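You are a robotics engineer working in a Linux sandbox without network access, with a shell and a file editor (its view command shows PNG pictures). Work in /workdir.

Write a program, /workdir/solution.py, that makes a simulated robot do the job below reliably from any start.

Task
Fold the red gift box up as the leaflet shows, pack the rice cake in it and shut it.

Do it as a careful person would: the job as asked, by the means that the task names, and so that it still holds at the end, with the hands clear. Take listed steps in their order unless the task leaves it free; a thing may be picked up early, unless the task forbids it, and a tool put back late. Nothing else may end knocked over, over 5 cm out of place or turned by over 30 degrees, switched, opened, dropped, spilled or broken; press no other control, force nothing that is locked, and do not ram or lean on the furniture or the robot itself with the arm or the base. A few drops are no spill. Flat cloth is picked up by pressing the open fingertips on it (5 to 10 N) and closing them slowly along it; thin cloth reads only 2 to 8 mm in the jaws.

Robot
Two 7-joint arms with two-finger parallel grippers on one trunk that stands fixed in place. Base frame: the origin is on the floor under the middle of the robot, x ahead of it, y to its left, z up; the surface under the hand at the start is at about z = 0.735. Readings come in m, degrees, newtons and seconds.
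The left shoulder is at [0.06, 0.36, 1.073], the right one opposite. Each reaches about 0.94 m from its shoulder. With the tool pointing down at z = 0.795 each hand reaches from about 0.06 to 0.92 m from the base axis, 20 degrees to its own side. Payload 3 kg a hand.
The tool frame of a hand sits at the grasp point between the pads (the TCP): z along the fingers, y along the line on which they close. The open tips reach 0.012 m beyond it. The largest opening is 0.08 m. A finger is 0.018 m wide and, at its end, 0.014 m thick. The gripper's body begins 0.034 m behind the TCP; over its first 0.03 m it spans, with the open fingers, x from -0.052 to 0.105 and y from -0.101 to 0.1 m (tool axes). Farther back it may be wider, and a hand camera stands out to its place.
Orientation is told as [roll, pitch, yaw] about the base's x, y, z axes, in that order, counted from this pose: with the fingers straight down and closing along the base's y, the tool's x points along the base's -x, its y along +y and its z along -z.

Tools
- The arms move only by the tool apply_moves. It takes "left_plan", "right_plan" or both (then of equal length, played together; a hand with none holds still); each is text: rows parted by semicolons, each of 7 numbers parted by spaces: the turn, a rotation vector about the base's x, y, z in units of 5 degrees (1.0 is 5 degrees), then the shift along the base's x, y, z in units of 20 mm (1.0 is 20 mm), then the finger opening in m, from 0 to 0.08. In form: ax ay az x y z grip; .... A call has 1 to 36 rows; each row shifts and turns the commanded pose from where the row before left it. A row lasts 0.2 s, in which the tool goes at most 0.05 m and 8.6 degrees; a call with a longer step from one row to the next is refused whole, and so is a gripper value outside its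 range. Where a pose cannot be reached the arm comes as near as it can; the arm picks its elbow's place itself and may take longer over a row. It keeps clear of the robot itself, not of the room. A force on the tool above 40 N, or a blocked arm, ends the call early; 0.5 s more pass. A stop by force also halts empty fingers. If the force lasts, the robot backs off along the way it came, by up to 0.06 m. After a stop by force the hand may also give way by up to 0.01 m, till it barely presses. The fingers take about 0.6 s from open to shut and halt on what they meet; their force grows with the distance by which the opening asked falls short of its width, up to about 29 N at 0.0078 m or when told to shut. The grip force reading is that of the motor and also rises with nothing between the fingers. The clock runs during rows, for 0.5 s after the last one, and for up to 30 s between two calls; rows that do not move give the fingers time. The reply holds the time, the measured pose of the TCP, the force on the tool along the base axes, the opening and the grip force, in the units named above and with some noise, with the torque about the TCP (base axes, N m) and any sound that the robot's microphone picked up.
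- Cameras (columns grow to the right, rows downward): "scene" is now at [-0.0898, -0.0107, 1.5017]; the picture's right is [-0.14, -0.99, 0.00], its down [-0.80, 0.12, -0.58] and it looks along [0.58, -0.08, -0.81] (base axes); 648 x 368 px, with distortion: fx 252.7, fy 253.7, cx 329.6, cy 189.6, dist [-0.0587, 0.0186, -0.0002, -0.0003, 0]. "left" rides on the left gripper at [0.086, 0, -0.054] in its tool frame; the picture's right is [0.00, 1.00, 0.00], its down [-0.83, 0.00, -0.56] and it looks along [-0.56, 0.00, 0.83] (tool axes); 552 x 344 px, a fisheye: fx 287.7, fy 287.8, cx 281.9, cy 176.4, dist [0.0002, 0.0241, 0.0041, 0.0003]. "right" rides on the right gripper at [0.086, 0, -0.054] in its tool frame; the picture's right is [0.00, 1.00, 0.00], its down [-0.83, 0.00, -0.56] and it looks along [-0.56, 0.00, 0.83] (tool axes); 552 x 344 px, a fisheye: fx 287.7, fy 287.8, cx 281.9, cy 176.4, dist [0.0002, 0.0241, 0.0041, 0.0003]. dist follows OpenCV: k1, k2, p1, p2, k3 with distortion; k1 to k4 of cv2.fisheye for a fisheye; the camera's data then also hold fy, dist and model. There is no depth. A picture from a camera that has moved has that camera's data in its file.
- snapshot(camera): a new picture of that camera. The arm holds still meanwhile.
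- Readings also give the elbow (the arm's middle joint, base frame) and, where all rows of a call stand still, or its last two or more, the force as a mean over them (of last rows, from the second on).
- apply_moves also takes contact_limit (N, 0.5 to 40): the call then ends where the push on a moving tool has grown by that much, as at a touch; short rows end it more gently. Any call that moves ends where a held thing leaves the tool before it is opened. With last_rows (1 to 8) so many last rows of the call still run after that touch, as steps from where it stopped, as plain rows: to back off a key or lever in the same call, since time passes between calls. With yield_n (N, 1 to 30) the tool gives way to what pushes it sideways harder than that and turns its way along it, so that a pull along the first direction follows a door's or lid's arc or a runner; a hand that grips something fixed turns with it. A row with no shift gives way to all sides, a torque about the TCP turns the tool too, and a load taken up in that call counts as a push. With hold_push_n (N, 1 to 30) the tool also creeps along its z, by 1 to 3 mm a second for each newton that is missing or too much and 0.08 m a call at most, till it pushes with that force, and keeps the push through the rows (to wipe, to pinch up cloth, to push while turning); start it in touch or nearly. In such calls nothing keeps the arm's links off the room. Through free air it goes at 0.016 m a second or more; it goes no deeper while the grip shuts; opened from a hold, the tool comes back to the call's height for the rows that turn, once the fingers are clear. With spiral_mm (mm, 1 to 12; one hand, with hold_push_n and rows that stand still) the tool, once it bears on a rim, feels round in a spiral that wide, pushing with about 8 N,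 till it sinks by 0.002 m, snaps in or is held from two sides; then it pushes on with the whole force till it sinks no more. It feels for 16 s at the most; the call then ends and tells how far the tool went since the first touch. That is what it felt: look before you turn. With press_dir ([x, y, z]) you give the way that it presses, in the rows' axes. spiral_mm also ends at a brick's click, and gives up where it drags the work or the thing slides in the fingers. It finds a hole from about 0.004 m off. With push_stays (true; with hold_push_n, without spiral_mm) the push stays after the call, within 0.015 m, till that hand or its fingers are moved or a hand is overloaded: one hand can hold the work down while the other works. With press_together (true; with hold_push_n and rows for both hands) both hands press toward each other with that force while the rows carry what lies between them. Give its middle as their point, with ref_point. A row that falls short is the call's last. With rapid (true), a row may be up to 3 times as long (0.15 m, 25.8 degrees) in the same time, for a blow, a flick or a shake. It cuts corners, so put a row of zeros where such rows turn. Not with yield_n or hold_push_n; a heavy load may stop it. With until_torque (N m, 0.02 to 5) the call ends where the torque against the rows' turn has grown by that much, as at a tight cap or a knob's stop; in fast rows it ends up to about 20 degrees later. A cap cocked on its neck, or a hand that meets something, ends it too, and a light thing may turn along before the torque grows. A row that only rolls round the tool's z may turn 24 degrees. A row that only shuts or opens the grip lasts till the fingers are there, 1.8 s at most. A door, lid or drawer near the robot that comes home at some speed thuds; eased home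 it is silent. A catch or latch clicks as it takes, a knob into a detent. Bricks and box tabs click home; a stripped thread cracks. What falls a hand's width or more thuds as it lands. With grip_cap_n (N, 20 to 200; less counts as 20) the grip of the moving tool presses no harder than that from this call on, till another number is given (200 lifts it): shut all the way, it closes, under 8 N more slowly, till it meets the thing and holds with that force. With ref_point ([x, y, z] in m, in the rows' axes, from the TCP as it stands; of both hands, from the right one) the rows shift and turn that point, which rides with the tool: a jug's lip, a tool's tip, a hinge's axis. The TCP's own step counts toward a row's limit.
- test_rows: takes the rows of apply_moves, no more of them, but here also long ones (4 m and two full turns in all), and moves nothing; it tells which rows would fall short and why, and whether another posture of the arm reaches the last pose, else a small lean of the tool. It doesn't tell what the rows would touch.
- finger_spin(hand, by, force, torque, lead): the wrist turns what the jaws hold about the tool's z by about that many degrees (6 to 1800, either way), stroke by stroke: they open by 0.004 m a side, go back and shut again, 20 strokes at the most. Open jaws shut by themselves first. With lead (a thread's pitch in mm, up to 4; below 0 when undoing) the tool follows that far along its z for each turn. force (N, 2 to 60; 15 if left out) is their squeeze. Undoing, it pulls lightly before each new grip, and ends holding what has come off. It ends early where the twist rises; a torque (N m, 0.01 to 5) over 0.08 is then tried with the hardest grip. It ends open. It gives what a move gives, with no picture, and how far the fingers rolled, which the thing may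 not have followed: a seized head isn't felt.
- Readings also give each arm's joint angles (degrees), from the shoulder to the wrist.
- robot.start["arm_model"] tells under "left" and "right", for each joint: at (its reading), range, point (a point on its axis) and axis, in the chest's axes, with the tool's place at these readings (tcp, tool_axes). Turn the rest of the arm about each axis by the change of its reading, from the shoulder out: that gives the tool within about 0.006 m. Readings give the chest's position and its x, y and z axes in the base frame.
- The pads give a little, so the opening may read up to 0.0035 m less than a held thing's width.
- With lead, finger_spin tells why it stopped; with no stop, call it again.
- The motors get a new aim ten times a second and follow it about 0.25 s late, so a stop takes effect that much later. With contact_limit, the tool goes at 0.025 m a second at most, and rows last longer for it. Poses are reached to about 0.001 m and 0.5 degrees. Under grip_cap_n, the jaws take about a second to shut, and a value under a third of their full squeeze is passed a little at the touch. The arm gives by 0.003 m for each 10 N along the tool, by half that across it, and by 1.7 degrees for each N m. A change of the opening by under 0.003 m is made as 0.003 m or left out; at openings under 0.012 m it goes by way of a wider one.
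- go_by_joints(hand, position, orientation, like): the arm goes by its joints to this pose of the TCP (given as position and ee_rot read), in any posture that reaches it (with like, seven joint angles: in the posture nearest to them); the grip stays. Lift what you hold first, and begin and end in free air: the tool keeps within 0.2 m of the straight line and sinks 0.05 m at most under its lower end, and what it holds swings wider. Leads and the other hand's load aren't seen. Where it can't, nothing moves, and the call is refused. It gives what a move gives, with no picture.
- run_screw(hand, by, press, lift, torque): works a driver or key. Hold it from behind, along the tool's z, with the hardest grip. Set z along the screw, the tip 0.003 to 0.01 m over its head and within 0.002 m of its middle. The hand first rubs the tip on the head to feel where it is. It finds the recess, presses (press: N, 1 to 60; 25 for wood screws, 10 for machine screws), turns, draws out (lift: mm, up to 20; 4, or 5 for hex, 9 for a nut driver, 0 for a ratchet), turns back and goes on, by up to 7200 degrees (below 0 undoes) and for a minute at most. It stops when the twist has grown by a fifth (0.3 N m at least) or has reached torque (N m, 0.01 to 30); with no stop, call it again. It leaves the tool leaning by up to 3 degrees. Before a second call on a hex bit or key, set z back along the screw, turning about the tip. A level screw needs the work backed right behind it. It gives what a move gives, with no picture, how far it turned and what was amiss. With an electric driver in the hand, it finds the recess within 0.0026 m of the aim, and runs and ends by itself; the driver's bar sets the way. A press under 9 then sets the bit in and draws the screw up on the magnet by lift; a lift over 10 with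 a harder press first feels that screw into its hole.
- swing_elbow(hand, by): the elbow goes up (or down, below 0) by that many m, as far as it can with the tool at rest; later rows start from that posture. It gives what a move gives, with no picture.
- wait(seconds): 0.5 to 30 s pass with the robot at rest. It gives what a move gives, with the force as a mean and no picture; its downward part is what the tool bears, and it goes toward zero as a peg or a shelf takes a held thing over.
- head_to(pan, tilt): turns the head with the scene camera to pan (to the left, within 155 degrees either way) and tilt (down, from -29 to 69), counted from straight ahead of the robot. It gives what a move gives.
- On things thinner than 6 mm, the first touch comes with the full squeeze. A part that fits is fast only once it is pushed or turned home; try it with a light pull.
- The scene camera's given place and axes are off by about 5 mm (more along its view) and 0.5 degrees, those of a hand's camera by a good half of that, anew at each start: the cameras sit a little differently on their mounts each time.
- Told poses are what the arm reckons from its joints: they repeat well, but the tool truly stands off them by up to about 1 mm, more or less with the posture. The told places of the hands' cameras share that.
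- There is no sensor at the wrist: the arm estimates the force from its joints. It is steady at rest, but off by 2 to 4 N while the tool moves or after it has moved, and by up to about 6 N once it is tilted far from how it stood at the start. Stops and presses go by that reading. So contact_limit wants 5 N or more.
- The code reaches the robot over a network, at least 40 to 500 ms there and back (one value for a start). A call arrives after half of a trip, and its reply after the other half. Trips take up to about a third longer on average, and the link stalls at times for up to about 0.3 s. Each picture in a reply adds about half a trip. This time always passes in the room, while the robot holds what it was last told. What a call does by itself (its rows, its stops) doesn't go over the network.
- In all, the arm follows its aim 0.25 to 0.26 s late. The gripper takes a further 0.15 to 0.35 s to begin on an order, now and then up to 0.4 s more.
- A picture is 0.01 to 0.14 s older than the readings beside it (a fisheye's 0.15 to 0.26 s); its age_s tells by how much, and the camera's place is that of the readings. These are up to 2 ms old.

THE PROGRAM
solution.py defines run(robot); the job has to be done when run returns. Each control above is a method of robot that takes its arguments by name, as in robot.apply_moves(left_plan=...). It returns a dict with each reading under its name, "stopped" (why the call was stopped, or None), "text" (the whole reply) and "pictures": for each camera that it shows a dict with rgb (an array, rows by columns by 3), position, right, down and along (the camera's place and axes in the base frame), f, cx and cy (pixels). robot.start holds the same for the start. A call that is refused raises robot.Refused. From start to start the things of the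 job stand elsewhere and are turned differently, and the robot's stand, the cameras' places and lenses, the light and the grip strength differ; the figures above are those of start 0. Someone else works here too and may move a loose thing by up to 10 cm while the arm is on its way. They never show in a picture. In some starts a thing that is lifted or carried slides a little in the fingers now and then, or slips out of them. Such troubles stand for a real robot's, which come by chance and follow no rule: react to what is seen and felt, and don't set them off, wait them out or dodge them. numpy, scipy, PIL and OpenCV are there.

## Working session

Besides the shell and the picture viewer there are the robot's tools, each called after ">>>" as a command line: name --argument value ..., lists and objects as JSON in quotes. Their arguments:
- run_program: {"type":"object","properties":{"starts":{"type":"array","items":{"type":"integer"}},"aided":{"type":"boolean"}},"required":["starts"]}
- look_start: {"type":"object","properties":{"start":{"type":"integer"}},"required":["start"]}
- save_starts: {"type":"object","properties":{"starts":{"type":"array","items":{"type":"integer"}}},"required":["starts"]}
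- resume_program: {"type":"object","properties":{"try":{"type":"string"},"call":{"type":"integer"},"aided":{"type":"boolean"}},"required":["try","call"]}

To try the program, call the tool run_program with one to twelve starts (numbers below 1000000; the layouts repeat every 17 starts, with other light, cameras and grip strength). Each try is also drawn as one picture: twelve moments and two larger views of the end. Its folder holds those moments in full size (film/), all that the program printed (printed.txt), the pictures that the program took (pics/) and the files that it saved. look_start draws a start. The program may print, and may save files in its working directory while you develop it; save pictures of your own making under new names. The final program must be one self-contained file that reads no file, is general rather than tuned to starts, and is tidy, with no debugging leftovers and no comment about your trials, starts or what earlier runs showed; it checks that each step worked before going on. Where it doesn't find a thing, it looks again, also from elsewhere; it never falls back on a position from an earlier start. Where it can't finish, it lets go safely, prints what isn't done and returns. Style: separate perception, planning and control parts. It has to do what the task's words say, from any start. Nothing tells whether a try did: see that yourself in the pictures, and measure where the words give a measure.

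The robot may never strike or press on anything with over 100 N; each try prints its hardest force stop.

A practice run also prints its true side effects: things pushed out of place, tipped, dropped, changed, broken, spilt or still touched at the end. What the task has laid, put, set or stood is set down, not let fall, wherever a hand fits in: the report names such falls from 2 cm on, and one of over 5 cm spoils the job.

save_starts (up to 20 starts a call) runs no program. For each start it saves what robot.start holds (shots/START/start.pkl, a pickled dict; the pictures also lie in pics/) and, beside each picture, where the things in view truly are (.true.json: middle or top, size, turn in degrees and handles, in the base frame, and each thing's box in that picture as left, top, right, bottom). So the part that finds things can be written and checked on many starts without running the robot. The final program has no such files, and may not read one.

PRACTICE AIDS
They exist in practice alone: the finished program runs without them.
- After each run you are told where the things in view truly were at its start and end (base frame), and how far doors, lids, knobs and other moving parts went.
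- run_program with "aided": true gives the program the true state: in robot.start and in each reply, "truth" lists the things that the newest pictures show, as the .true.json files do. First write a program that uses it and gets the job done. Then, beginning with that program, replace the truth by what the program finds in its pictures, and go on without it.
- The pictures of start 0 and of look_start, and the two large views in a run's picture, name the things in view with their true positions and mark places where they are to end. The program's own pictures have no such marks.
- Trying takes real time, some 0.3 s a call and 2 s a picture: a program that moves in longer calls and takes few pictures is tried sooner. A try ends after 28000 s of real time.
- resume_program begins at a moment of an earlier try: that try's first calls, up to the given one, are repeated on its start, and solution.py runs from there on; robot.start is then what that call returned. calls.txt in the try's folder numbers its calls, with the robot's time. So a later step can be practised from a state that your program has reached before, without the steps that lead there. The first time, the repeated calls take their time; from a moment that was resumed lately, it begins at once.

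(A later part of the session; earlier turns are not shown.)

```bash
cd /workdir; cat src/a_control.py
```

```text
"""Fold the gift box as its leaflet shows, pack the rice cake and shut the lid.

Lengths are in mm and angles in degrees unless they go to the robot. Work is planned in the box
frame: origin on the board under the middle of the box floor, u toward the lid, v to the left, z up.
"""
from collections import namedtuple

import cv2
import numpy as np
from scipy import ndimage, optimize
from scipy.spatial.transform import Rotation

HANDS = ("left", "right")
FINGERS_DOWN = np.diag([-1.0, 1.0, -1.0])
TIP = 12.2  # how far the fingertips reach beyond the TCP

Pose = namedtuple("Pose", "point axes gap")


class Trouble(Exception):
    """A step did not go as planned."""


def turn(axis, angle):
    return Rotation.from_euler(axis, angle, degrees=True).as_matrix()


def cos_sin(angle):
    return np.cos(np.radians(angle)), np.sin(np.radians(angle))


def steps(start, end, size=12):
    return np.linspace(start, end, int(np.ceil(abs(end - start) / size)) + 1)


def angle_between(axes, other):
    return np.degrees(np.arccos(np.clip((np.trace(axes @ other.T) - 1) / 2, -1, 1)))


class Frame:
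    """A level frame on the board. Mirrored, it swaps left and right, hands included."""

    def __init__(self, origin, yaw, side=1):
        self.origin, self.yaw, self.side = np.array(origin, float), yaw, side
        self.flip = np.diag([1.0, side, 1.0])
        self.axes = turn("z", yaw) @ self.flip

    def mirrored(self, side=-1):
        return Frame(self.origin, self.yaw, self.side * side)

    def moved(self, u=0.0, v=0.0, z=0.0, yaw=0.0):
        return Frame(self.to_base((u, v, z)), self.yaw + self.side * yaw, self.side)

    def to_base(self, points):
        return np.asarray(points, float) @ self.axes.T + self.origin

    def from_base(self, points):
        return (np.asarray(points, float) - self.origin) @ self.axes

    def hand(self, name):
        return name if self.side > 0 else HANDS[name == "left"]

    def pose_to_base(self, pose):
        return Pose(self.to_base(pose.point), self.axes @ pose.axes @ self.flip, pose.gap)

    def pose_from_base(self, pose):
        return Pose(self.from_base(pose.point), self.axes.T @ pose.axes @ self.flip, pose.gap)


# ---------------------------------------------------------------------------------------------
# Control
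# ---------------------------------------------------------------------------------------------

FAST, BRISK, FOLD, SLOW = 45, 22, 10, 4  # mm a row
ROW_TURN, CALL_ROWS = 8.3, 36
SWIVELS = np.arange(20, 91, 10)

Beat = namedtuple("Beat", "step rows ways free")


def beat(step=FAST, rows=1, **ways):
    """One stretch that both hands play together; each way is a pose or a list of poses."""
    return Beat(step, rows, {hand: [way] if isinstance(way, Pose) else list(way) for hand, way in ways.items()}, False)


def fly(**ways):
    """A first beat through free air, on which an arm may take up another posture."""
    return beat(**ways)._replace(free=True)


def blend(start, end, share):
    swing = Rotation.from_matrix(end.axes @ start.axes.T).as_rotvec()
    return Pose(start.point + share * (end.point - start.point),
                Rotation.from_rotvec(share * swing).as_matrix() @ start.axes, end.gap)


def rows_along(way, step):
    """How many rows it takes to reach each pose of a way from its first."""
    legs = [max(np.linalg.norm(b.point - a.point) / step, angle_between(a.axes, b.axes) / ROW_TURN, 1e-6)
            for a, b in zip(way, way[1:])]
    return np.concatenate([[0], np.cumsum(legs)])


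def sample(way, marks, count):
    poses = []
    for mark in np.linspace(0, marks[-1], count + 1)[1:]:
        leg = min(np.searchsorted(marks, mark - 1e-9), len(way) - 1)
        poses.append(blend(way[leg - 1], way[leg], (mark - marks[leg - 1]) / (marks[leg] - marks[leg - 1])))
    return poses


def row_text(start, end):
    swing = Rotation.from_matrix(end.axes @ start.axes.T).as_rotvec(degrees=True)
    numbers = [*swing / 5, *(end.point - start.point) / 20, end.gap / 1000]
    return " ".join(f"{number:.5f}" for number in numbers)


class Arm:
    """Kinematics of one arm, for many postures at once."""

    def __init__(self, start, hand):
        model, chest = start["arm_model"][hand], np.array(start["chest position"])
        to_base = np.array(start["chest axes"]).T
        self.home, self.limits = np.radians(model["at"]), np.radians(model["range"]).T
        self.points = (np.array(model["point"]) @ to_base.T + chest) * 1000
        self.axes = np.array(model["axis"]) @ to_base.T
        self.axes /= np.linalg.norm(self.axes, axis=1, keepdims=True)
        self.tcp = (to_base @ model["tcp"] + chest) * 1000
        self.tool = to_base @ np.array(model["tool_axes"]).T
        self.outward = 1 if hand == "left" else -1

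    def forward(self, joints):
        """The joints' points and axes, the TCP and the tool's axes."""
        swing, shift = np.eye(3) + np.zeros((len(joints), 3, 3)), np.zeros((len(joints), 3))
        points, axes = [], []
        for point, axis, angle in zip(self.points, self.axes, (joints - self.home).T):
            points.append(swing @ point + shift)
            axes.append(swing @ axis)
            swing = swing @ Rotation.from_rotvec(angle[:, None] * axis).as_matrix()
            shift = points[-1] - swing @ point
        return np.stack(points, 1), np.stack(axes, 1), swing @ self.tcp + shift, swing @ self.tool

    def reach(self, pose, joints, rounds, plane=None):
        """Least-motion steps toward the pose, as the controller takes them; a plane's normal also places the elbow."""
        for _ in range(rounds):
            points, axes, tcp, tool = self.forward(joints)
            error = np.hstack([(pose.point - tcp) / 300, Rotation.from_matrix(pose.axes @ tool.transpose(0, 2, 1)).as_rotvec()])
            rates = np.dstack([np.cross(axes, tcp[:, None] - points) / 300, axes])
            if plane is not None:
                lift = np.einsum("njk,nk->nj", np.cross(axes, points[:, 3:4] - points), plane) * (np.arange(7) < 3)
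                error = np.column_stack([error, np.einsum("nk,nk->n", points[:, 0] - points[:, 3], plane) / 300])
                rates = np.dstack([rates, lift / 300])
            gram = rates.transpose(0, 2, 1) @ rates + 1e-4 * np.eye(error.shape[1])
            step = (rates @ np.linalg.solve(gram, error[..., None]))[..., 0]
            joints = joints + step / np.maximum(1, np.abs(step).max(1, keepdims=True) / 0.3)
        return joints, np.linalg.norm(error, axis=1)

    def swivel_axes(self, wrist):
        """The outward and upward directions across the line from the shoulder to the wrist."""
        along = wrist - self.points[0]
        level = np.cross([0, 0, 1], along)
        up = np.cross(along, level)
        return self.outward * level / np.linalg.norm(level, axis=-1, keepdims=True), up / np.linalg.norm(up, axis=-1, keepdims=True)

    def swivel(self, joints):
        """How far the elbow is swung outward from upright."""
        points = self.forward(joints)[0]
        out, up = (((points[:, 3] - points[:, 0]) * axis).sum(1) for axis in self.swivel_axes(points[:, 4]))
        return np.degrees(np.arctan2(out, up))

    def swung(self, pose, joints, swivel):
        """The posture with the tool still at the pose and the elbow swung to that angle."""
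        for angle in steps(self.swivel(joints)[0], swivel):
            out, up = self.swivel_axes(self.forward(joints)[0][:, 4])
            c, s = cos_sin(angle)
            joints = self.reach(pose, joints, 5, c * out - s * up)[0]
        return joints

    def elbow_out(self, pose):
        """A posture for the pose from which the elbow can be swung without passing over the shoulder."""
        heading = -self.outward * np.degrees(np.arctan2(*(pose.point - self.points[0])[1::-1]))
        joints = self.reach(pose, np.radians([[heading - 60, 45, 80, 130, -45, 65, 0]]), 30)[0]
        joints = self.swung(pose, joints, SWIVELS[0])
        joints[:, 6] = (joints[:, 6] - self.limits[0, 6]) % (2 * np.pi) + self.limits[0, 6]
        return joints

    def ease(self, joints, poses):
        """How well each posture follows the poses. From 1 on, it is clear of limits and wrist flips and keeps the elbow out."""
        low, high = self.limits.copy()
        low[5], worst = 0, np.full(len(joints), np.inf)
        for pose in poses:
            before, (joints, error) = joints, self.reach(pose, joints, 3)
            worst = np.min([worst, np.degrees(np.minimum(joints - low, high - joints)).min(1) / 10, 3 - error / 0.004,
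                            3.2 - np.degrees(np.abs(joints - before)).max(1) / 10, self.swivel(joints) / 12], axis=0)
        return worst


class Arms:
    """Plays planned beats on the robot and keeps track of where both hands were sent."""

    def __init__(self, robot):
        self.robot, self.reply = robot, robot.start
        self.arm = {hand: Arm(robot.start, hand) for hand in HANDS}
        self.aim = {hand: self.measured(hand) for hand in HANDS}
        self.heard = ""

    def measured(self, hand):
        axes = Rotation.from_euler("xyz", self.reply[hand + "_ee_rot"], degrees=True).as_matrix() @ FINGERS_DOWN
        gap = float(np.clip(self.reply[hand + "_finger_gap"] * 1000, 0, 80))
        return Pose(np.array(self.reply[hand + "_position"]) * 1000, axes, gap)

    def aimed(self, frame):
        return {hand: frame.pose_from_base(self.aim[frame.hand(hand)]) for hand in HANDS}

    def tracks(self, frame, beats):
        """The pose of each hand after every row, beginning with the one it starts from."""
        tracks = {hand: [self.aim[hand]] for hand in HANDS}
        for step, least, ways, _ in beats:
            ways = {frame.hand(hand): [tracks[frame.hand(hand)][-1]] + [frame.pose_to_base(pose) for pose in way]
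                    for hand, way in ways.items()}
            marks = {hand: rows_along(way, step) for hand, way in ways.items()}
            count = max([least] + [int(np.ceil(mark[-1] - 0.01)) for mark in marks.values()])
            for hand, track in tracks.items():
                track += sample(ways[hand], marks[hand], count) if hand in ways else [track[-1]] * count
        return tracks

    def play(self, frame, beats, later=(), **options):
        """Later beats are not played, but the elbows are placed to suit them too."""
        free, tracks = beats[0].free, self.tracks(frame, [*beats, *later])
        if free and len(beats) > 1 and min(self.ease(hand, track) for hand, track in tracks.items()) < 1:
            self.play(frame, beats[:1])
            beats = beats[1:]
            tracks = self.tracks(frame, [*beats, *later])
        for hand, track in tracks.items():
            if self.ease(hand, track) < (1 if free else 0.3):
                self.place_elbow(hand, track)
        self.send(self.tracks(frame, beats), options)

    def send(self, tracks, options):
        for first in range(0, len(tracks["left"]) - 1, CALL_ROWS):
            parts = {hand: track[first:first + CALL_ROWS + 1] for hand, track in tracks.items()}
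            moving = [hand for hand, part in parts.items() if part[-1] is not part[0]] or HANDS
            plans = {hand + "_plan": ";".join(map(row_text, parts[hand], parts[hand][1:])) for hand in moving}
            self.reply = self.robot.apply_moves(**plans, **options)
            self.aim = {hand: part[-1] for hand, part in parts.items()}
            if self.reply["stopped"] or "out of reach" in self.reply["text"]:
                self.aim = {hand: self.measured(hand)._replace(gap=self.aim[hand].gap) for hand in HANDS}
                raise Trouble(self.reply["stopped"] or "a hand fell short")

    def joints(self, hand):
        return np.radians([self.reply[hand + "_joint angles"]])

    def ease(self, hand, track):
        return np.inf if track[-1] is track[0] else self.arm[hand].ease(self.joints(hand), track[1:])[0]

    def place_elbow(self, hand, track):
        """Swings the elbow, with the tool at rest, to where the arm follows the track best."""
        arm, joints = self.arm[hand], self.joints(hand)
        if arm.swivel(joints)[0] < 4:
            return
        postures = np.vstack([joints] + [arm.swung(track[0], joints, swivel) for swivel in SWIVELS])
        ease = arm.ease(postures, track)
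        best = np.argmax(np.minimum(ease, 1.8) + np.r_[0.2, -SWIVELS / 400])
        if best:
            heights = arm.forward(postures)[0][:, 3, 2]
            self.reply = self.robot.swing_elbow(hand=hand, by=float(heights[best] - heights[0]) / 1000)

    def spread_elbows(self):
        for hand, pose in self.aim.items():
            angles = Rotation.from_matrix(pose.axes @ FINGERS_DOWN).as_euler("xyz", degrees=True)
            self.reply = self.robot.go_by_joints(hand=hand, position=list(pose.point / 1000), orientation=list(angles),
                                                 like=list(np.degrees(self.arm[hand].elbow_out(pose)[0])))
```

```bash
cd /workdir; cat src/c_plan.py; cat dev/r9.py
```

```text
# ---------------------------------------------------------------------------------------------
# Planning
# ---------------------------------------------------------------------------------------------

CARD = 2.8
HALF_WIDTH, HALF_LENGTH, WALL = 46.5, 98.3, 59.0
FRONT, BACK = (-HALF_WIDTH, CARD / 2), (HALF_WIDTH, CARD / 2)  # (u, z) of the two long creases


def attitude(yaw=0.0, back=0.0, side=0.0):
    """Tool axes. At yaw 0 the jaws close along v with the camera in front; the wrist leans to +u by back, to +v by side."""
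    return turn("y", back) @ turn("x", -side) @ turn("z", yaw) @ FINGERS_DOWN


def put(spot, point, axes, gap):
    """The pose that brings a spot of the tool to a point."""
    return Pose(np.asarray(point, float) - axes @ np.asarray(spot, float), axes, gap)


def pad(finger, point, axes, gap):
    """The end of the pad of the finger on the tool's +y (1) or -y (-1) side is at the point."""
    return put((0, finger * gap / 2, TIP), point, axes, gap)


def tips(point, axes, gap):
    """The fingertips stand on the point, with their lowest corner at its height."""
    corners = np.array([(x, y, z) for x, z in ((-9, 8.5), (-5.5, TIP), (5.5, TIP), (9, 8.5))
                        for y in (-gap / 2 - 13, gap / 2 + 13)])
    pose = put((0, 0, TIP), point, axes, gap)
    return shifted(pose, z=point[2] - (corners @ axes[2] + pose.point[2]).min())


def shifted(pose, u=0.0, v=0.0, z=0.0):
    return pose._replace(point=pose.point + (u, v, z))


def drawn_back(pose, distance):
    return pose._replace(point=pose.point - distance * pose.axes[:, 2])


def at_height(pose, z):
    return shifted(pose, z=z - pose.point[2])


def about(crease, radius, elevation, v):
    """A point at that radius from a long crease; elevation counts from +u."""
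    c, s = cos_sin(elevation)
    return np.array([crease[0] + radius * c, v, crease[1] + radius * s])


def slide_forward(distance):
    """Both hands push the far edges of the lid wings."""
    def pushers(u, z):
        return dict(left=tips((u, 110, z), attitude(-90, back=-12), 4), right=tips((u, -110, z), attitude(90, back=-12), 4))
    touch = 197
    return [fly(**pushers(touch + 6, 60)), beat(BRISK, **pushers(touch + 6, 8)), beat(SLOW, **pushers(touch + 6, -0.6)),
            beat(7, **pushers(touch - distance, -0.6)), beat(BRISK, **pushers(touch - distance + 4, 20))]


def swung(pose, pivot, axis, angle):
    """The pose after a turn about a line through the pivot."""
    swing = turn(axis, angle)
    return Pose(swing @ (pose.point - pivot) + pivot, swing @ pose.axes, pose.gap)


def wall_grip(angle, v, gap=0, reach=40):
    """Jaws astride the front wall, which stands at that angle from flat."""
    return Pose(about(FRONT, reach, 180 - angle, v), attitude(-90, back=angle - 90), gap)


def front_scoop(u, z, back=-26, side=0):
    return pad(-1, (u, 18, z), attitude(-90, back, side), 24)


def floor_holder(u, z):
    return tips((u, -95, z), attitude(back=30), 76)


def scoop_arc(crease, radius, end):
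    start = [front_scoop(-104, -3), front_scoop(-100, 0, -28), front_scoop(-97, 5, -32)]
    arc = [front_scoop(*about(crease, radius, 180 - a, 0)[::2], -32, np.interp(a, (25, 90), (0, 18))) for a in steps(600 / radius, end)]
    return start, arc


def ease_back_crease(now):
    """With the back wall held down, lifting the front edge off the board's step leaves the lid standing clear of the board."""
    start, arc = scoop_arc(BACK, 142, 52)
    down = [shifted(pose, u=-3) for pose in arc[::-1]] + [front_scoop(-110, -3)]
    return [fly(left=[at_height(now["left"], 70), front_scoop(-112, 40)],
                right=[at_height(now["right"], 60), tips((120, -130, 50), attitude(45, back=15), 76), floor_holder(70, 30)]),
            beat(BRISK, left=front_scoop(-112, 6), right=floor_holder(70, 6)),
            beat(SLOW, left=front_scoop(-112, -3), right=floor_holder(70, -2)),
            beat(SLOW, left=start), beat(BRISK, left=arc), beat(BRISK, left=down),
            beat(BRISK, right=[floor_holder(70, 22), floor_holder(12, 22), floor_holder(12, 6)]), beat(SLOW, right=floor_holder(12, -4.5))]


def fold_front_wall():
    start, arc = scoop_arc(FRONT, 50, 132)
    return [beat(SLOW, left=start), beat(FOLD, left=arc), beat(rows=2),
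            beat(BRISK, left=arc[::-1][:7] + [front_scoop(-90, 66, -32, 10)])]


def hold_side_flap():
    def holder(z):
        return tips((-4, 166, z), attitude(-90, side=24), 46)
    return [fly(left=[shifted(holder(90), u=-60, v=-30), holder(40)]), beat(BRISK, left=holder(6)), beat(SLOW, left=holder(-2))]


def fold_back_wall():
    def pusher(radius, elevation):
        return put((9, 0, TIP), about(BACK, radius, elevation, 20), attitude(back=18), 76)
    arc = [pusher(196, 9)] + [pusher(182, a) for a in steps(20, 140)]
    return [fly(right=[floor_holder(12, 30), shifted(pusher(208, 22), u=-90, v=-60, z=40), shifted(pusher(208, 22), z=25)]),
            beat(BRISK, right=pusher(208, 9)),
            beat(FOLD, right=arc[:2]), beat(30, right=arc[2:]), beat(rows=2),
            beat(right=arc[::-1][:6] + [pusher(228, 72)])]


def take_front_wall(now, angle, v):
    grip = wall_grip(angle, v, 30, reach=32)
    return [fly(left=[at_height(now["left"], 100), drawn_back(grip, 70)], right=tips((60, -220, 200), attitude(), 76)),
            beat(BRISK, left=grip), beat(left=grip._replace(gap=0))]


def ear_point(end, wall, fold, along, up):
    """A point of the right ear of the front (-1) or back (1) wall: along from its hinge, up from the wall's foot."""
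    (cw, sw), (cf, sf) = cos_sin(wall), cos_sin(fold)
    return np.array([end * (HALF_WIDTH + up * cw - along * sf * sw), -95 - along * cf, CARD / 2 + up * sw + along * sf * cw])


def fold_ear(end, wall):
    """The pad of the outer finger meets the free edge of the front (-1) or back (1) ear aslant and sweeps it round."""
    slant = 45 if end > 0 else 35
    axes = attitude(end * slant, back=-10 if end > 0 else 0, side=-6)

    def pusher(fold):
        along, up = np.interp(fold, (45, 90), (40, 32)), np.interp(fold, (45, 90), (30, 24))
        return pad(-1, ear_point(end, wall, fold, along, up) - (0, 0, 9), axes, 40)
    c, s = cos_sin(slant)
    start = shifted(pusher(0), u=end * 12 * s, v=-12 * c)
    arc = [pusher(fold) for fold in steps(0, 130 if end > 0 else 122, 15)]
    return [fly(right=at_height(start, 95)), beat(BRISK, right=start), beat(FOLD, right=arc), beat(),
            beat(BRISK, right=arc[::-1][:5] + [shifted(arc[3], u=end * 4, v=-4)]), beat(right=at_height(arc[3], 95))]


def carry(now, u, v, yaw):
    return [beat(BRISK, left=shifted(swung(now["left"], np.zeros(3), "z", yaw), u, v))]


def beside(radius, elevation, inward=0.0, z=CARD / 2):
    """A point at that radius from a line along the right side; elevation counts from outward."""
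    c, s = cos_sin(elevation)
    return np.array([0, -HALF_LENGTH + inward - radius * c, z + radius * s])


def raise_side(now, pivot, tilt):
    """The left hand tips the box about a line at v = pivot, so that the right one gets a pad under the side flap and folds it up."""
    def scoop(point):
        return pad(-1, point, attitude(side=-27), 44)
    tipped = swung(now["left"], np.array([0, pivot, 0]), "x", -tilt)
    arc = [scoop(beside(np.interp(a, (20, 90), (112, 100)), a)) for a in steps(16, 106)]
    return [fly(right=[at_height(now["right"], 100), scoop((0, -240, 70))]), beat(BRISK, left=tipped, right=scoop((0, -238, 12))),
            beat(FOLD, right=scoop((0, -217, 14))), beat(FOLD, left=now["left"], right=arc[0]), beat(BRISK, right=arc), beat(),
            beat(BRISK, right=arc[::-1][:5] + [scoop(beside(135, 45))])]


def let_go_front(now):
    opened = now["left"]._replace(gap=30)
    return [beat(left=opened), beat(left=[drawn_back(opened, 50), tips((-20, 230, 170), attitude(-45), 40)])]


def lid_grip(wall, gap, low=False):
    """The left jaws astride the left edge of the lid, which stands in line with the back wall."""
    radius, v, lean = (121, 85, 45) if low else (129, 80, 50)
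    return Pose(about(BACK, radius, wall, v), attitude(90, back=90 - wall, side=lean), gap)


def take_lid(now, wall, low=False):
    grip = lid_grip(wall, 50, low)
    return [fly(left=[at_height(now["left"], 190), drawn_back(grip, 70)]), beat(BRISK, left=grip), beat(left=grip._replace(gap=0))]


def set_gap(now, hand, gap):
    return [beat(**{hand: now[hand]._replace(gap=gap)})]


def retake_lid(wall):
    return [beat(FOLD, left=lid_grip(wall, 30)), beat(left=lid_grip(wall, 0))]


def swing_lid(now, angle):
    return [beat(FOLD, left=[swung(now["left"], about(BACK, 0, 0, 0), "y", -a) for a in steps(0, angle)[1:]])]


def let_go_lid(now):
    opened = now["left"]._replace(gap=40)
    return [beat(left=opened), beat(left=drawn_back(opened, 70))]


def palm(u, v, z, lean=10, back=-23):
    """The inner edge of the right palm, where it meets the back of the rear finger, is at the point."""
    return put((-20, -25, -34), (u, v, z), attitude(90, back=back, side=-lean), 0)


def bar_side(now):
    """The palm lays the side flap over while the fingers right the front wall; the wall top then locks both ears.

    The hand leans toward the robot until it is down, or the wall's edge would jam on the finger's sloping back.
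    """
    rise = [palm(-88, v, z, 14, 0) for v, z in ((-230, 58), (-204, 58), (-184, 76), (-160, 88), (-125, 88))]
    return [fly(right=[at_height(now["right"], 130), at_height(rise[0], 80)]), beat(BRISK, right=rise), beat(BRISK, right=palm(-98, -100, 86)),
            beat(FOLD, right=palm(-98, -77, 86)), beat(FOLD, right=palm(-44, -75, 89)), beat(FOLD, right=palm(-42, -72, 69, 5)),
            beat(SLOW, right=[palm(-37, -70, 65, 2, -10), palm(-35, -68, 62, 0, 0), palm(-35, -64, 55, 0, 0)]), beat()]


def lift_bar(now):
    return [beat(FOLD, right=shifted(now["right"], u=-12, z=3)), beat(BRISK, right=[palm(-64, -90, 100, 8, 0), palm(-75, -170, 130, 8, 0)])]


ROLL_U = -15


def side_jaws(inward, z, side, gap):
    return put((0, 0, TIP), beside(0, 0, inward, z) + (ROLL_U, 0, 0), attitude(side=side), gap)


def roll_side(now):
    """The back of the inner finger rolls the flap over the ears, until the jaws stand astride the double wall."""
    def pusher(point):
        return put((0, 32 + 13, TIP), point + (ROLL_U, 0, 0), attitude(side=-15), 64)
    rise = [pusher(beside(104, a)) for a in steps(22, 88)]
    over = [pusher(beside(np.interp(a, (90, 180), (44, 50)), a, 3.4, 62)) for a in steps(100, 180, 20)]
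    return [fly(right=[shifted(rise[0], v=-30, z=90), shifted(rise[0], v=-25)]), beat(BRISK, right=rise), beat(FOLD, right=over),
            beat(right=side_jaws(15, 47, -13, 48), rows=3), beat(FOLD, right=[side_jaws(17, 38, -10, 48), side_jaws(14, 22, 0, 48)])]


def latch_side():
    """The jaws bring the tab over its slot without clamping it, and the palm presses it home."""
    return [beat(FOLD, right=side_jaws(6.5, 21, 0, 24), rows=3), beat(right=side_jaws(6.5, 21, 0, 8.5)),
            beat(3, right=side_jaws(6.5, 12.5, 0, 8.5)), beat(1.2, right=side_jaws(0.5, 12.5, 0, 8.5)), beat(right=side_jaws(3.4, 17, 0, 8.5))]


def leave_side(now):
    opened = now["right"]._replace(gap=30)
    return [beat(right=opened), beat(right=at_height(opened, 120))]


LID, TUCK = 89.8, 52.0


def on_lid(wall, lid, along, depth, v):
    """A point along the lid from its hinge and at a depth in front of its inner face; lid counts from +u."""
    c, s = cos_sin(lid)
    return about(BACK, WALL, wall, v) + (along * c - depth * s, 0, along * s + depth * c)


def set_lid(now, wall, lid, stages):
    """The left hand, which holds the lid, takes the back wall and the lid through the stages, each a pair of angles."""
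    def moved(to_wall, to_lid):
        pose = swung(now["left"], on_lid(wall, lid, 0, 0, 0), "y", lid - to_lid)
        return shifted(pose, *(on_lid(to_wall, lid, 0, 0, 0) - on_lid(wall, lid, 0, 0, 0)))
    stages = np.array([(wall, lid), *stages])
    return [beat(FOLD, left=[moved(*angles) for angles in np.linspace(a, b, 6)[1:]]) for a, b in zip(stages, stages[1:])]


CAKE_GRIP_HEIGHT, CAKE_TILT = 6, 20


def take_cake(gap):
    """In a frame at the middle of the cake, with v along it."""
    def jaws(z, gap):
        return Pose(np.array([0, 0, z], float), attitude(-90), gap)
    return [fly(left=jaws(110, 72)), beat(BRISK, left=jaws(CAKE_GRIP_HEIGHT, 72)), beat(left=jaws(CAKE_GRIP_HEIGHT, gap)), beat(rows=3),
            beat(FOLD, left=jaws(30, gap)), beat(BRISK, left=jaws(120, gap))]


def lay_cake(gap):
    """The hand leans toward the robot to pass under the lid, and goes down until its palm is just over the front wall."""
    low = Pose(np.array([0, 0, 46.0]), attitude(-90, back=-CAKE_TILT), gap)
    return [beat(30, left=shifted(low, u=-15, z=85)), beat(BRISK, left=shifted(low, z=40)), beat(FOLD, left=low), beat(left=low._replace(gap=52)),
            beat(BRISK, left=shifted(low._replace(gap=52), u=-8, z=60))]


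def stop_in_front(now):
    """The shut left fingers stand at the foot of the front wall."""
    def stop(u, z):
        return tips((u, 10, z), attitude(-90, back=-25), 0)
    return [fly(left=[shifted(now["left"], u=-70, z=10), stop(-110, 70)]), beat(BRISK, left=stop(-80, 3)), beat(FOLD, left=stop(-62, 3))]


def fold_wing(now, wall, lid):
    """The rear finger, reaching in from the side, sweeps the right wing round."""
    def pusher(depth, v):
        return put((-7, -30, TIP), on_lid(wall, lid, 54, depth, v), attitude(90, back=90 - lid, side=-52), 60)
    start = pusher(-25, -124)
    arc = [pusher(*spot) for spot in ((-3, -124), (18, -118), (32, -105), (38, -88), (35, -72), (30, -58))]
    clear = drawn_back(now["right"], 60)
    return [fly(right=[clear, tips((clear.point[0], -170, 170), attitude(45, side=-25), 60), drawn_back(start, 50)]), beat(BRISK, right=start), beat(FOLD, right=arc), beat(),
            beat(BRISK, right=[arc[4], arc[3], pusher(36, -125)]), beat(right=drawn_back(pusher(36, -125), 50))]


def on_tuck(wall, lid, fold, radius, gap, v=30):
    """The tip of the left hand's front finger is on the outside of the tuck flap; the other finger is over the lid."""
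    c, s = cos_sin(fold)
    point = on_lid(wall, lid, LID + radius * c + CARD / 2 * s, radius * s - CARD / 2 * c, v)
    behind = np.interp(lid + fold, (150, 190), (13, 0))
    return put((0, -gap / 2 - behind, TIP), point, attitude(-90), gap)


def fold_tuck(wall, lid):
    arc = [on_tuck(wall, lid, fold, 38, 76) for fold in steps(0, 130, 15)]
    start = shifted(arc[0], u=14)
    return [fly(left=[shifted(start, v=150, z=50), shifted(start, z=50)]), beat(BRISK, left=start), beat(FOLD, left=arc), beat(),
            beat(FOLD, left=on_tuck(wall, lid, 100, 38, 76))]


def lower_lid(start, end):
    return [beat(SLOW, left=[on_tuck(90, lid, 100, 38, 76) for lid in steps(start, end, 8)[1:]])]
def go(*beats): 
    def go(): return list(beats)
    return go
def part1(t):
    t.a.spread_elbows()
    t.do(slide_forward,40); t.loc(); t.snap('left','right')
    t.do(ease_back_crease,later=fold_front_wall()); t.do(fold_front_wall); t.loc(); t.snap('left','right'); t.do(hold_side_flap); t.do(fold_back_wall); t.loc(); t.snap('right')
    t.do(take_front_wall,62,70); t.loc()
    t.do(carry,np.clip(450-t.f0.origin[0],-10,30)-t.f0.from_base(t.f.origin)[0],-30,0); t.loc(); t.snap('left','right'); t.save('walls')
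    A=t.angles(); t.do(fold_ear,1,A['B']+3); t.do(fold_ear,-1,A['F']); t.do(raise_side,224,4); t.loc(); t.snap('right')
    t.B=B=t.angles()['B']+3; t.do(take_lid,B,side=-1,later=[beat(left=lid_grip(88,0))]); t.do(let_go_front); t.loc(); t.snap('left','right'); t.save('lid')
    t.do(fold_ear,-1,62,side=-1); t.do(fold_ear,1,B+1,side=-1)
    t.do(set_gap,'left',30,side=-1); t.loc(); t.snap('left','right'); t.do(retake_lid,B,side=-1)
    t.do(raise_side,98,6.5,side=-1); t.save('flaps')
def part2(t,lid=85):
    t.do(swing_lid,lid-t.B,side=-1); t.loc(); t.snap(); t.save('swung')
    t.do(bar_side,side=-1,each=[5,6]); t.loc(); t.snap('left','right')
    t.do(let_go_lid,side=-1); t.snap('right')
    t.do(roll_side,each=[1,2,3]); t.do(latch_side); t.do(leave_side); t.snap('right')
    t.do(take_lid,79,True,side=-1,later=[beat(left=lid_grip(30,0,True)),beat(left=lid_grip(115,0,True))]); t.do(lift_bar,side=-1); t.loc(); t.snap('left','right'); t.save('half')
    t.do(roll_side,side=-1,each=[3]); t.do(latch_side,side=-1); t.loc(); t.snap(); t.save('body')
def cake_frame(t):
    c=t.cake(); yaw=(c['yaw']-t.f.yaw)%180-90
    return Frame(np.array(c['centre'])*1000,t.f.yaw+yaw)
def part3(t,**k):
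    t.do(set_gap,'right',0,side=-1); t.loc(); A=t.angles(); B=A['B']; L=B+A['Lid']
    t.do(set_lid,B,L,[(78,31),(78,58)],side=-1,each=True,**k)
    t.do(leave_side,side=-1); t.loc(); t.snap('right','left')
    f=t.f; t.f=cake_frame(t); t.do(take_cake,34.2); t.f=f; t.snap('left')
    t.do(lay_cake,34.2,each=[3,4],**k); t.snap('right','left'); t.loc(); t.save('cake')
def part4(t,**k):
    A=t.angles(); B=A['B']; L=B+A['Lid']
    t.do(stop_in_front,**k); t.do(set_lid,B,L,[(93,93),(92,118),(91,94)],side=-1,each=True,**k); t.loc(); t.snap('right','left'); t.save('up')
    t.do(fold_wing,90,94,side=-1,**k); t.do(fold_tuck,90,94,each=[4],**k); t.loc(); t.snap('right','left'); t.save('tuck')
    t.do(let_go_lid,side=-1); t.do(fold_wing,90,94,**k); t.loc(); t.snap('right','left'); t.save('wings')
    for a in (94,104,114,124): t.do(lower_lid,a,a+10,**k); t.snap('left')
def fake(t,F=80,B=80):
    r=t.r
    for n,a in dict(F=F,B=B,lfe=90,lbe=90,rfe=90,rbe=90,lo=90,lt=90,li=90,ro=90,rt=90,ri=90).items():
        i=r.names.index(n); r.d.qpos[r.qa[i]]=np.radians(a); r.mx[i]=130; r.creep[i]=58
    r.latched={'l','r'}; r.advance(0.3); t.a.reply=r.reply(None)
def script(t): part1(t); part2(t); part3(t); part4(t)
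```

```bash
cd /workdir; cat dev/real.py dev/build.py dev/off.py dev/go.py
```

```text
# ---- development driver ----
import json
def print(*a): open('out.txt','a').write(' '.join(map(str,a))+'\n')
np.set_printoptions(precision=0,suppress=True,linewidth=200)
LONG={'F':'front wall','B':'back wall','Lid':'lid','T':'tuck flap'}
for n,w in (('l','left'),('r','right')):
    LONG.update({n+'fe':w+' front ear',n+'be':w+' back ear',n+'w':w+' lid wing',n+'o':w+' outer wall',n+'t':w+' wall top',n+'i':w+' inner wall'})
SH={'red gift box '+v:k for k,v in LONG.items()}
class Spy:
    def __init__(s,robot):
        s.robot=robot; s.start=robot.start; s.Refused=robot.Refused; s.n=RESUME['n'] if RESUME else 0; s.things={}; s.notes=[]; s.see(robot.start); s.last=robot.start
    def see(s,r):
        for t in r.get('truth',[]): s.things[t['name']]=t
    def __getattr__(s,name):
        def call(**k):
            r=getattr(s.robot,name)(**k); s.n+=1; s.see(r); s.last=r; s.notes+=['HOP']*(name in('go_by_joints','swing_elbow'))
            for l in r['text'].split('\n'):
                key=l.split(':')[0]
                if not(key.startswith(('left_','right_','chest','head','time_s','stopped','stops so')) or 'allow a turn' in key): s.notes.append(l[:230])
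            open('log.jsonl','a').write(json.dumps({'n':s.n,'call':name,**{k:v for k,v in r.items() if k not in('pictures','arm_model')}},default=lambda a:a.tolist())+'\n')
            return r
        return call
    def frame(s):
        b=s.things['red gift box']; return Frame((b['centre'][0]*1000,b['centre'][1]*1000,744),b['yaw']+90)
    was={}
    def remember(s,A): s.was={k:(v if abs(v-s.was.get(k,0))>1.5 else s.was.get(k,0)) for k,v in A.items()}; return ''
    def line(s,f):
        g=s.frame(); A={SH[k]:t['now'] for k,t in s.things.items() if k in SH}
        return 'd%s y%.0f t%d | %s'%(f.from_base(g.origin)[:2],g.yaw-f.yaw,s.things['red gift box']['tilt'],' '.join('%s=%.0f'%(k,A[k]) for k in LONG if abs(A.get(k,0)-s.was.get(k,0))>1.5 or k in 'FB' and A.get(k,0)>5))+s.remember(A)
class T:
    def __init__(s,robot):
        s.r=Spy(robot); s.a=Arms(s.r)
        if RESUME:
            s.f=Frame(*RESUME['f']); s.f0=Frame(*RESUME['f0']); s.a.aim={h:Pose(np.array(p),np.array(R),g) for h,(p,R,g) in RESUME['aim'].items()}
        else: s.f0=s.f=s.r.frame()
    def now(s,f): return s.a.aimed(f)
    def angles(s): return {SH[k]:t['now'] for k,t in s.r.things.items() if k in SH}
    def cake(s): return s.r.things['rice cake']
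    def loc(s): s.f=s.r.frame(); s.keep()
    def keep(s):
        open('state.jsonl','a').write(json.dumps({'n':s.r.n,'f':[s.f.origin,s.f.yaw],'f0':[s.f0.origin,s.f0.yaw],'aim':s.a.aim},default=lambda a:a.tolist())+'\n')
    def save(s,n): pass
    def sheet(s,*a): pass
    def snap(s,*cams):
        for c in cams or ('scene','left','right'): s.r.snapshot(camera=c)
        s.keep()
    def do(s,plan,*args,side=1,film=None,views=None,each=False,**kw):
        f=s.f.mirrored(side); beats=plan(s.now(f),*args) if 'now' in plan.__code__.co_varnames[:1] else plan(*args)
        cuts=list(range(len(beats)+1)) if each is True else [0,*(each or []),len(beats)]
        for i,j in zip(cuts,cuts[1:]):
            err=''; s.r.notes=[]
            try: s.a.play(f,beats[i:j],**{**kw,'later':beats[j:]+list(kw.get('later',[]))})
            except Trouble as e: err=' TROUBLE '+str(e)[:200]
            R=s.a.reply
            print('%d %s.%d t=%.0f %s | %s %s%s'%(s.r.n,plan.__name__,j-1,R['time_s'],s.r.line(s.f),' '.join('%s%s g%.0f'%(h[0],np.array(R[h+'_force'])@s.f.axes,R[h+'_finger_gap']*1000) for h in HANDS),' '.join(s.r.notes),err)); s.keep()
            if err and 'held thing' not in err: s.snap(); raise SystemExit
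def run(robot):
    try: script(T(robot))
    except SystemExit: pass
"""build.py exp.py [run call]: solution.py = src + driver + experiment"""
import sys,os,json
s=''.join(open('/workdir/src/'+f).read() for f in sorted(os.listdir('/workdir/src')) if f.endswith('.py'))
if len(sys.argv)>1:
    R=None
    if len(sys.argv)>2: R=[r for r in map(json.loads,open(sys.argv[2]+'/state.jsonl')) if r['n']==int(sys.argv[3])][-1]
    s+='\nRESUME=%r\n'%R+open('/workdir/dev/real.py').read()+open(sys.argv[1]).read()
compile(s,'s','exec'); open('/workdir/solution.py','w').write(s)
import sys,time,pickle,os; sys.path.insert(0,'/workdir/dev')
from model import Model,LONG
import numpy as np
np.set_printoptions(precision=0,suppress=True,linewidth=200)
for f in sorted(os.listdir('/workdir/src')):
    if f.endswith('.py'): exec(compile(open('/workdir/src/'+f).read(),f,'exec'))
SH={'red gift box '+v:k for k,v in LONG.items()}
def truth_frame(reply):
    b=[t for t in reply['truth'] if t['name']=='red gift box'][0]
    return Frame((b['centre'][0]*1000,b['centre'][1]*1000,744),b['yaw']+90)
def angles(reply): return {SH[t['name']]:t['now'] for t in reply['truth'] if t['name'] in SH}
class T:
    def __init__(s,start,verbose=True,**kw):
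        s.r=Model(start,**kw); s.a=Arms(s.r); s.f0=s.f=truth_frame(s.a.reply); s.pics=[]; s.verbose=verbose; s.start=start; s.flags={}; s.tot={}; s.errs=''
        def wrap(am):
            def w(**k):
                r=am(**k)
                for k,v in s.r.log.items(): s.acc[k]=(min if k[0]=='!' and 'reach' not in k else max)(s.acc.get(k,v),v)
                return r
            return w
        s.r.apply_moves=wrap(s.r.apply_moves); s.r.go_by_joints=wrap(s.r.go_by_joints); s.r.swing_elbow=wrap(s.r.swing_elbow); s.acc={}
    def now(s,f): return s.a.aimed(f)
    def angles(s): return angles(s.a.reply)
    def cake(s): return [t for t in s.a.reply['truth'] if t['name']=='rice cake'][0]
    def loc(s): s.f=truth_frame(s.a.reply)
    def do(s,plan,*args,side=1,film=None,views=((90,8),(35,35)),each=False,**kw):
        f=s.f.mirrored(side); beats=plan(s.now(f),*args) if 'now' in plan.__code__.co_varnames[:1] else plan(*args)
        cuts=list(range(len(beats)+1)) if each is True else [0,*(each or []),len(beats)]
        for i,j in zip(cuts,cuts[1:]):
            bs=beats[i:j]
            was=s.acc; A0=angles(s.a.reply); s.acc={}; s.r.film=bool(film); s.r.frames=[]; err=''
            try: s.a.play(f,bs,**{**kw,'later':beats[j:]+list(kw.get('later',[]))})
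            except Trouble as e: err=' TROUBLE '+str(e)
            g=truth_frame(s.a.reply); A=angles(s.a.reply); s.errs+=' STOP'*bool(err); s.tot={k:max(s.tot.get(k,0),s.acc.get(k,0)) for k in {*s.tot,*s.acc}}
            s.flags[plan.__name__+str(side)]=' '.join('%s=%.0f'%kv for kv in sorted(s.acc.items()) if kv[0][0] in '!H')+err
            if s.verbose: print('%s%s t=%.0f d%s y%.1f t%d | %s | %s%s'%(plan.__name__,'.%d'%i if each else '',s.a.reply['time_s'],s.f.from_base(g.origin)[:2],g.yaw-s.f.yaw,s.a.reply['truth'][0]['tilt'],' '.join('%s=%.0f'%kv for kv in A.items() if abs(kv[1]-A0[kv[0]])>1.5),' '.join('%s=%.0f'%kv for kv in sorted(s.acc.items()) if kv[0][0] in '!H' or kv[1]>0.5 and (re.search('[LR](tip|sha|bod|bla|cam|sta|l7)|cake',kv[0]) or kv[1]>6) and not(kv[0] in was and abs(was[kv[0]]-kv[1])<5 and kv[1]>1)),err))
            if film and s.r.frames:
                F=s.r.frames
                for k in (np.linspace(0,len(F)-1,film+1)[1:] if isinstance(film,int) else [min(k,len(F)-1) for k in film]):
                    im=np.vstack([s.r.view(F[int(k)],*v,W=330,H=260,scale=750) for v in views]); cv2.putText(im,'%s %d'%(plan.__name__[:12],k),(2,12),0,0.45,(0,0,0)); s.pics.append(im)
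    def sheet(s,n=5,name='a'):
        P=s.pics+[s.pics[0]*0]*(-len(s.pics)%n); cv2.imwrite('/workdir/dev/%s.png'%name,np.vstack([np.hstack(P[i:i+n]) for i in range(0,len(P),n)])); s.pics=[]
    def save(s,n): pickle.dump((s.r.state(),s.a.aim,s.a.reply,s.f.origin,s.f.yaw),open('/tmp/st_%s_%d.pkl'%(n,s.start),'wb'))
    def load(s,n):
        st,s.a.aim,s.a.reply,o,y=pickle.load(open('/tmp/st_%s_%d.pkl'%(n,s.start),'rb')); s.r.restore(st); s.f=Frame(o,y)
    def snap(s,*c): pass
    def mu(s,m):
        for i,n in enumerate(s.r.gn):
            if n[1:4] in('tip','pad','sha'): s.r.m.geom_friction[i,0]=m
    def sweep(s,state,fn,keys,errs=((0,0),(3,0),(-3,0),(0,3),(0,-3)),mus=(0.6,1.5),watch=''):
        out=[]
        for m in mus:
            line=[]
            for e in errs:
                s.load(state); s.mu(m); f0=s.f; s.f=s.f.moved(*e); v=s.verbose; s.verbose=False; s.tot={}; s.errs=''; fn(); s.verbose=v
                g=truth_frame(s.a.reply); A=angles(s.a.reply)
                big=max([(v,k) for k,v in s.tot.items() if k[0]!='!' and re.search(watch,k)] or [(0,'')])
                line.append('%s d%s t%d %s=%.0f%s'%(','.join('%.0f'%A[k] for k in keys.split()),f0.from_base(g.origin)[:2],s.a.reply['truth'][0]['tilt'],big[1],big[0],s.errs))
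            print('  mu',m,' | '.join(line))
import re
exec(open('/workdir/dev/off.py').read())
exec(open(sys.argv[1]).read())
for s in sys.argv[2:]:
    t=T(int(s),verbose=len(sys.argv)==3); script(t)
    if not t.verbose: print(s,' '.join('%s=%.0f'%kv for kv in angles(t.a.reply).items()),{k:v for k,v in t.flags.items() if v})
```

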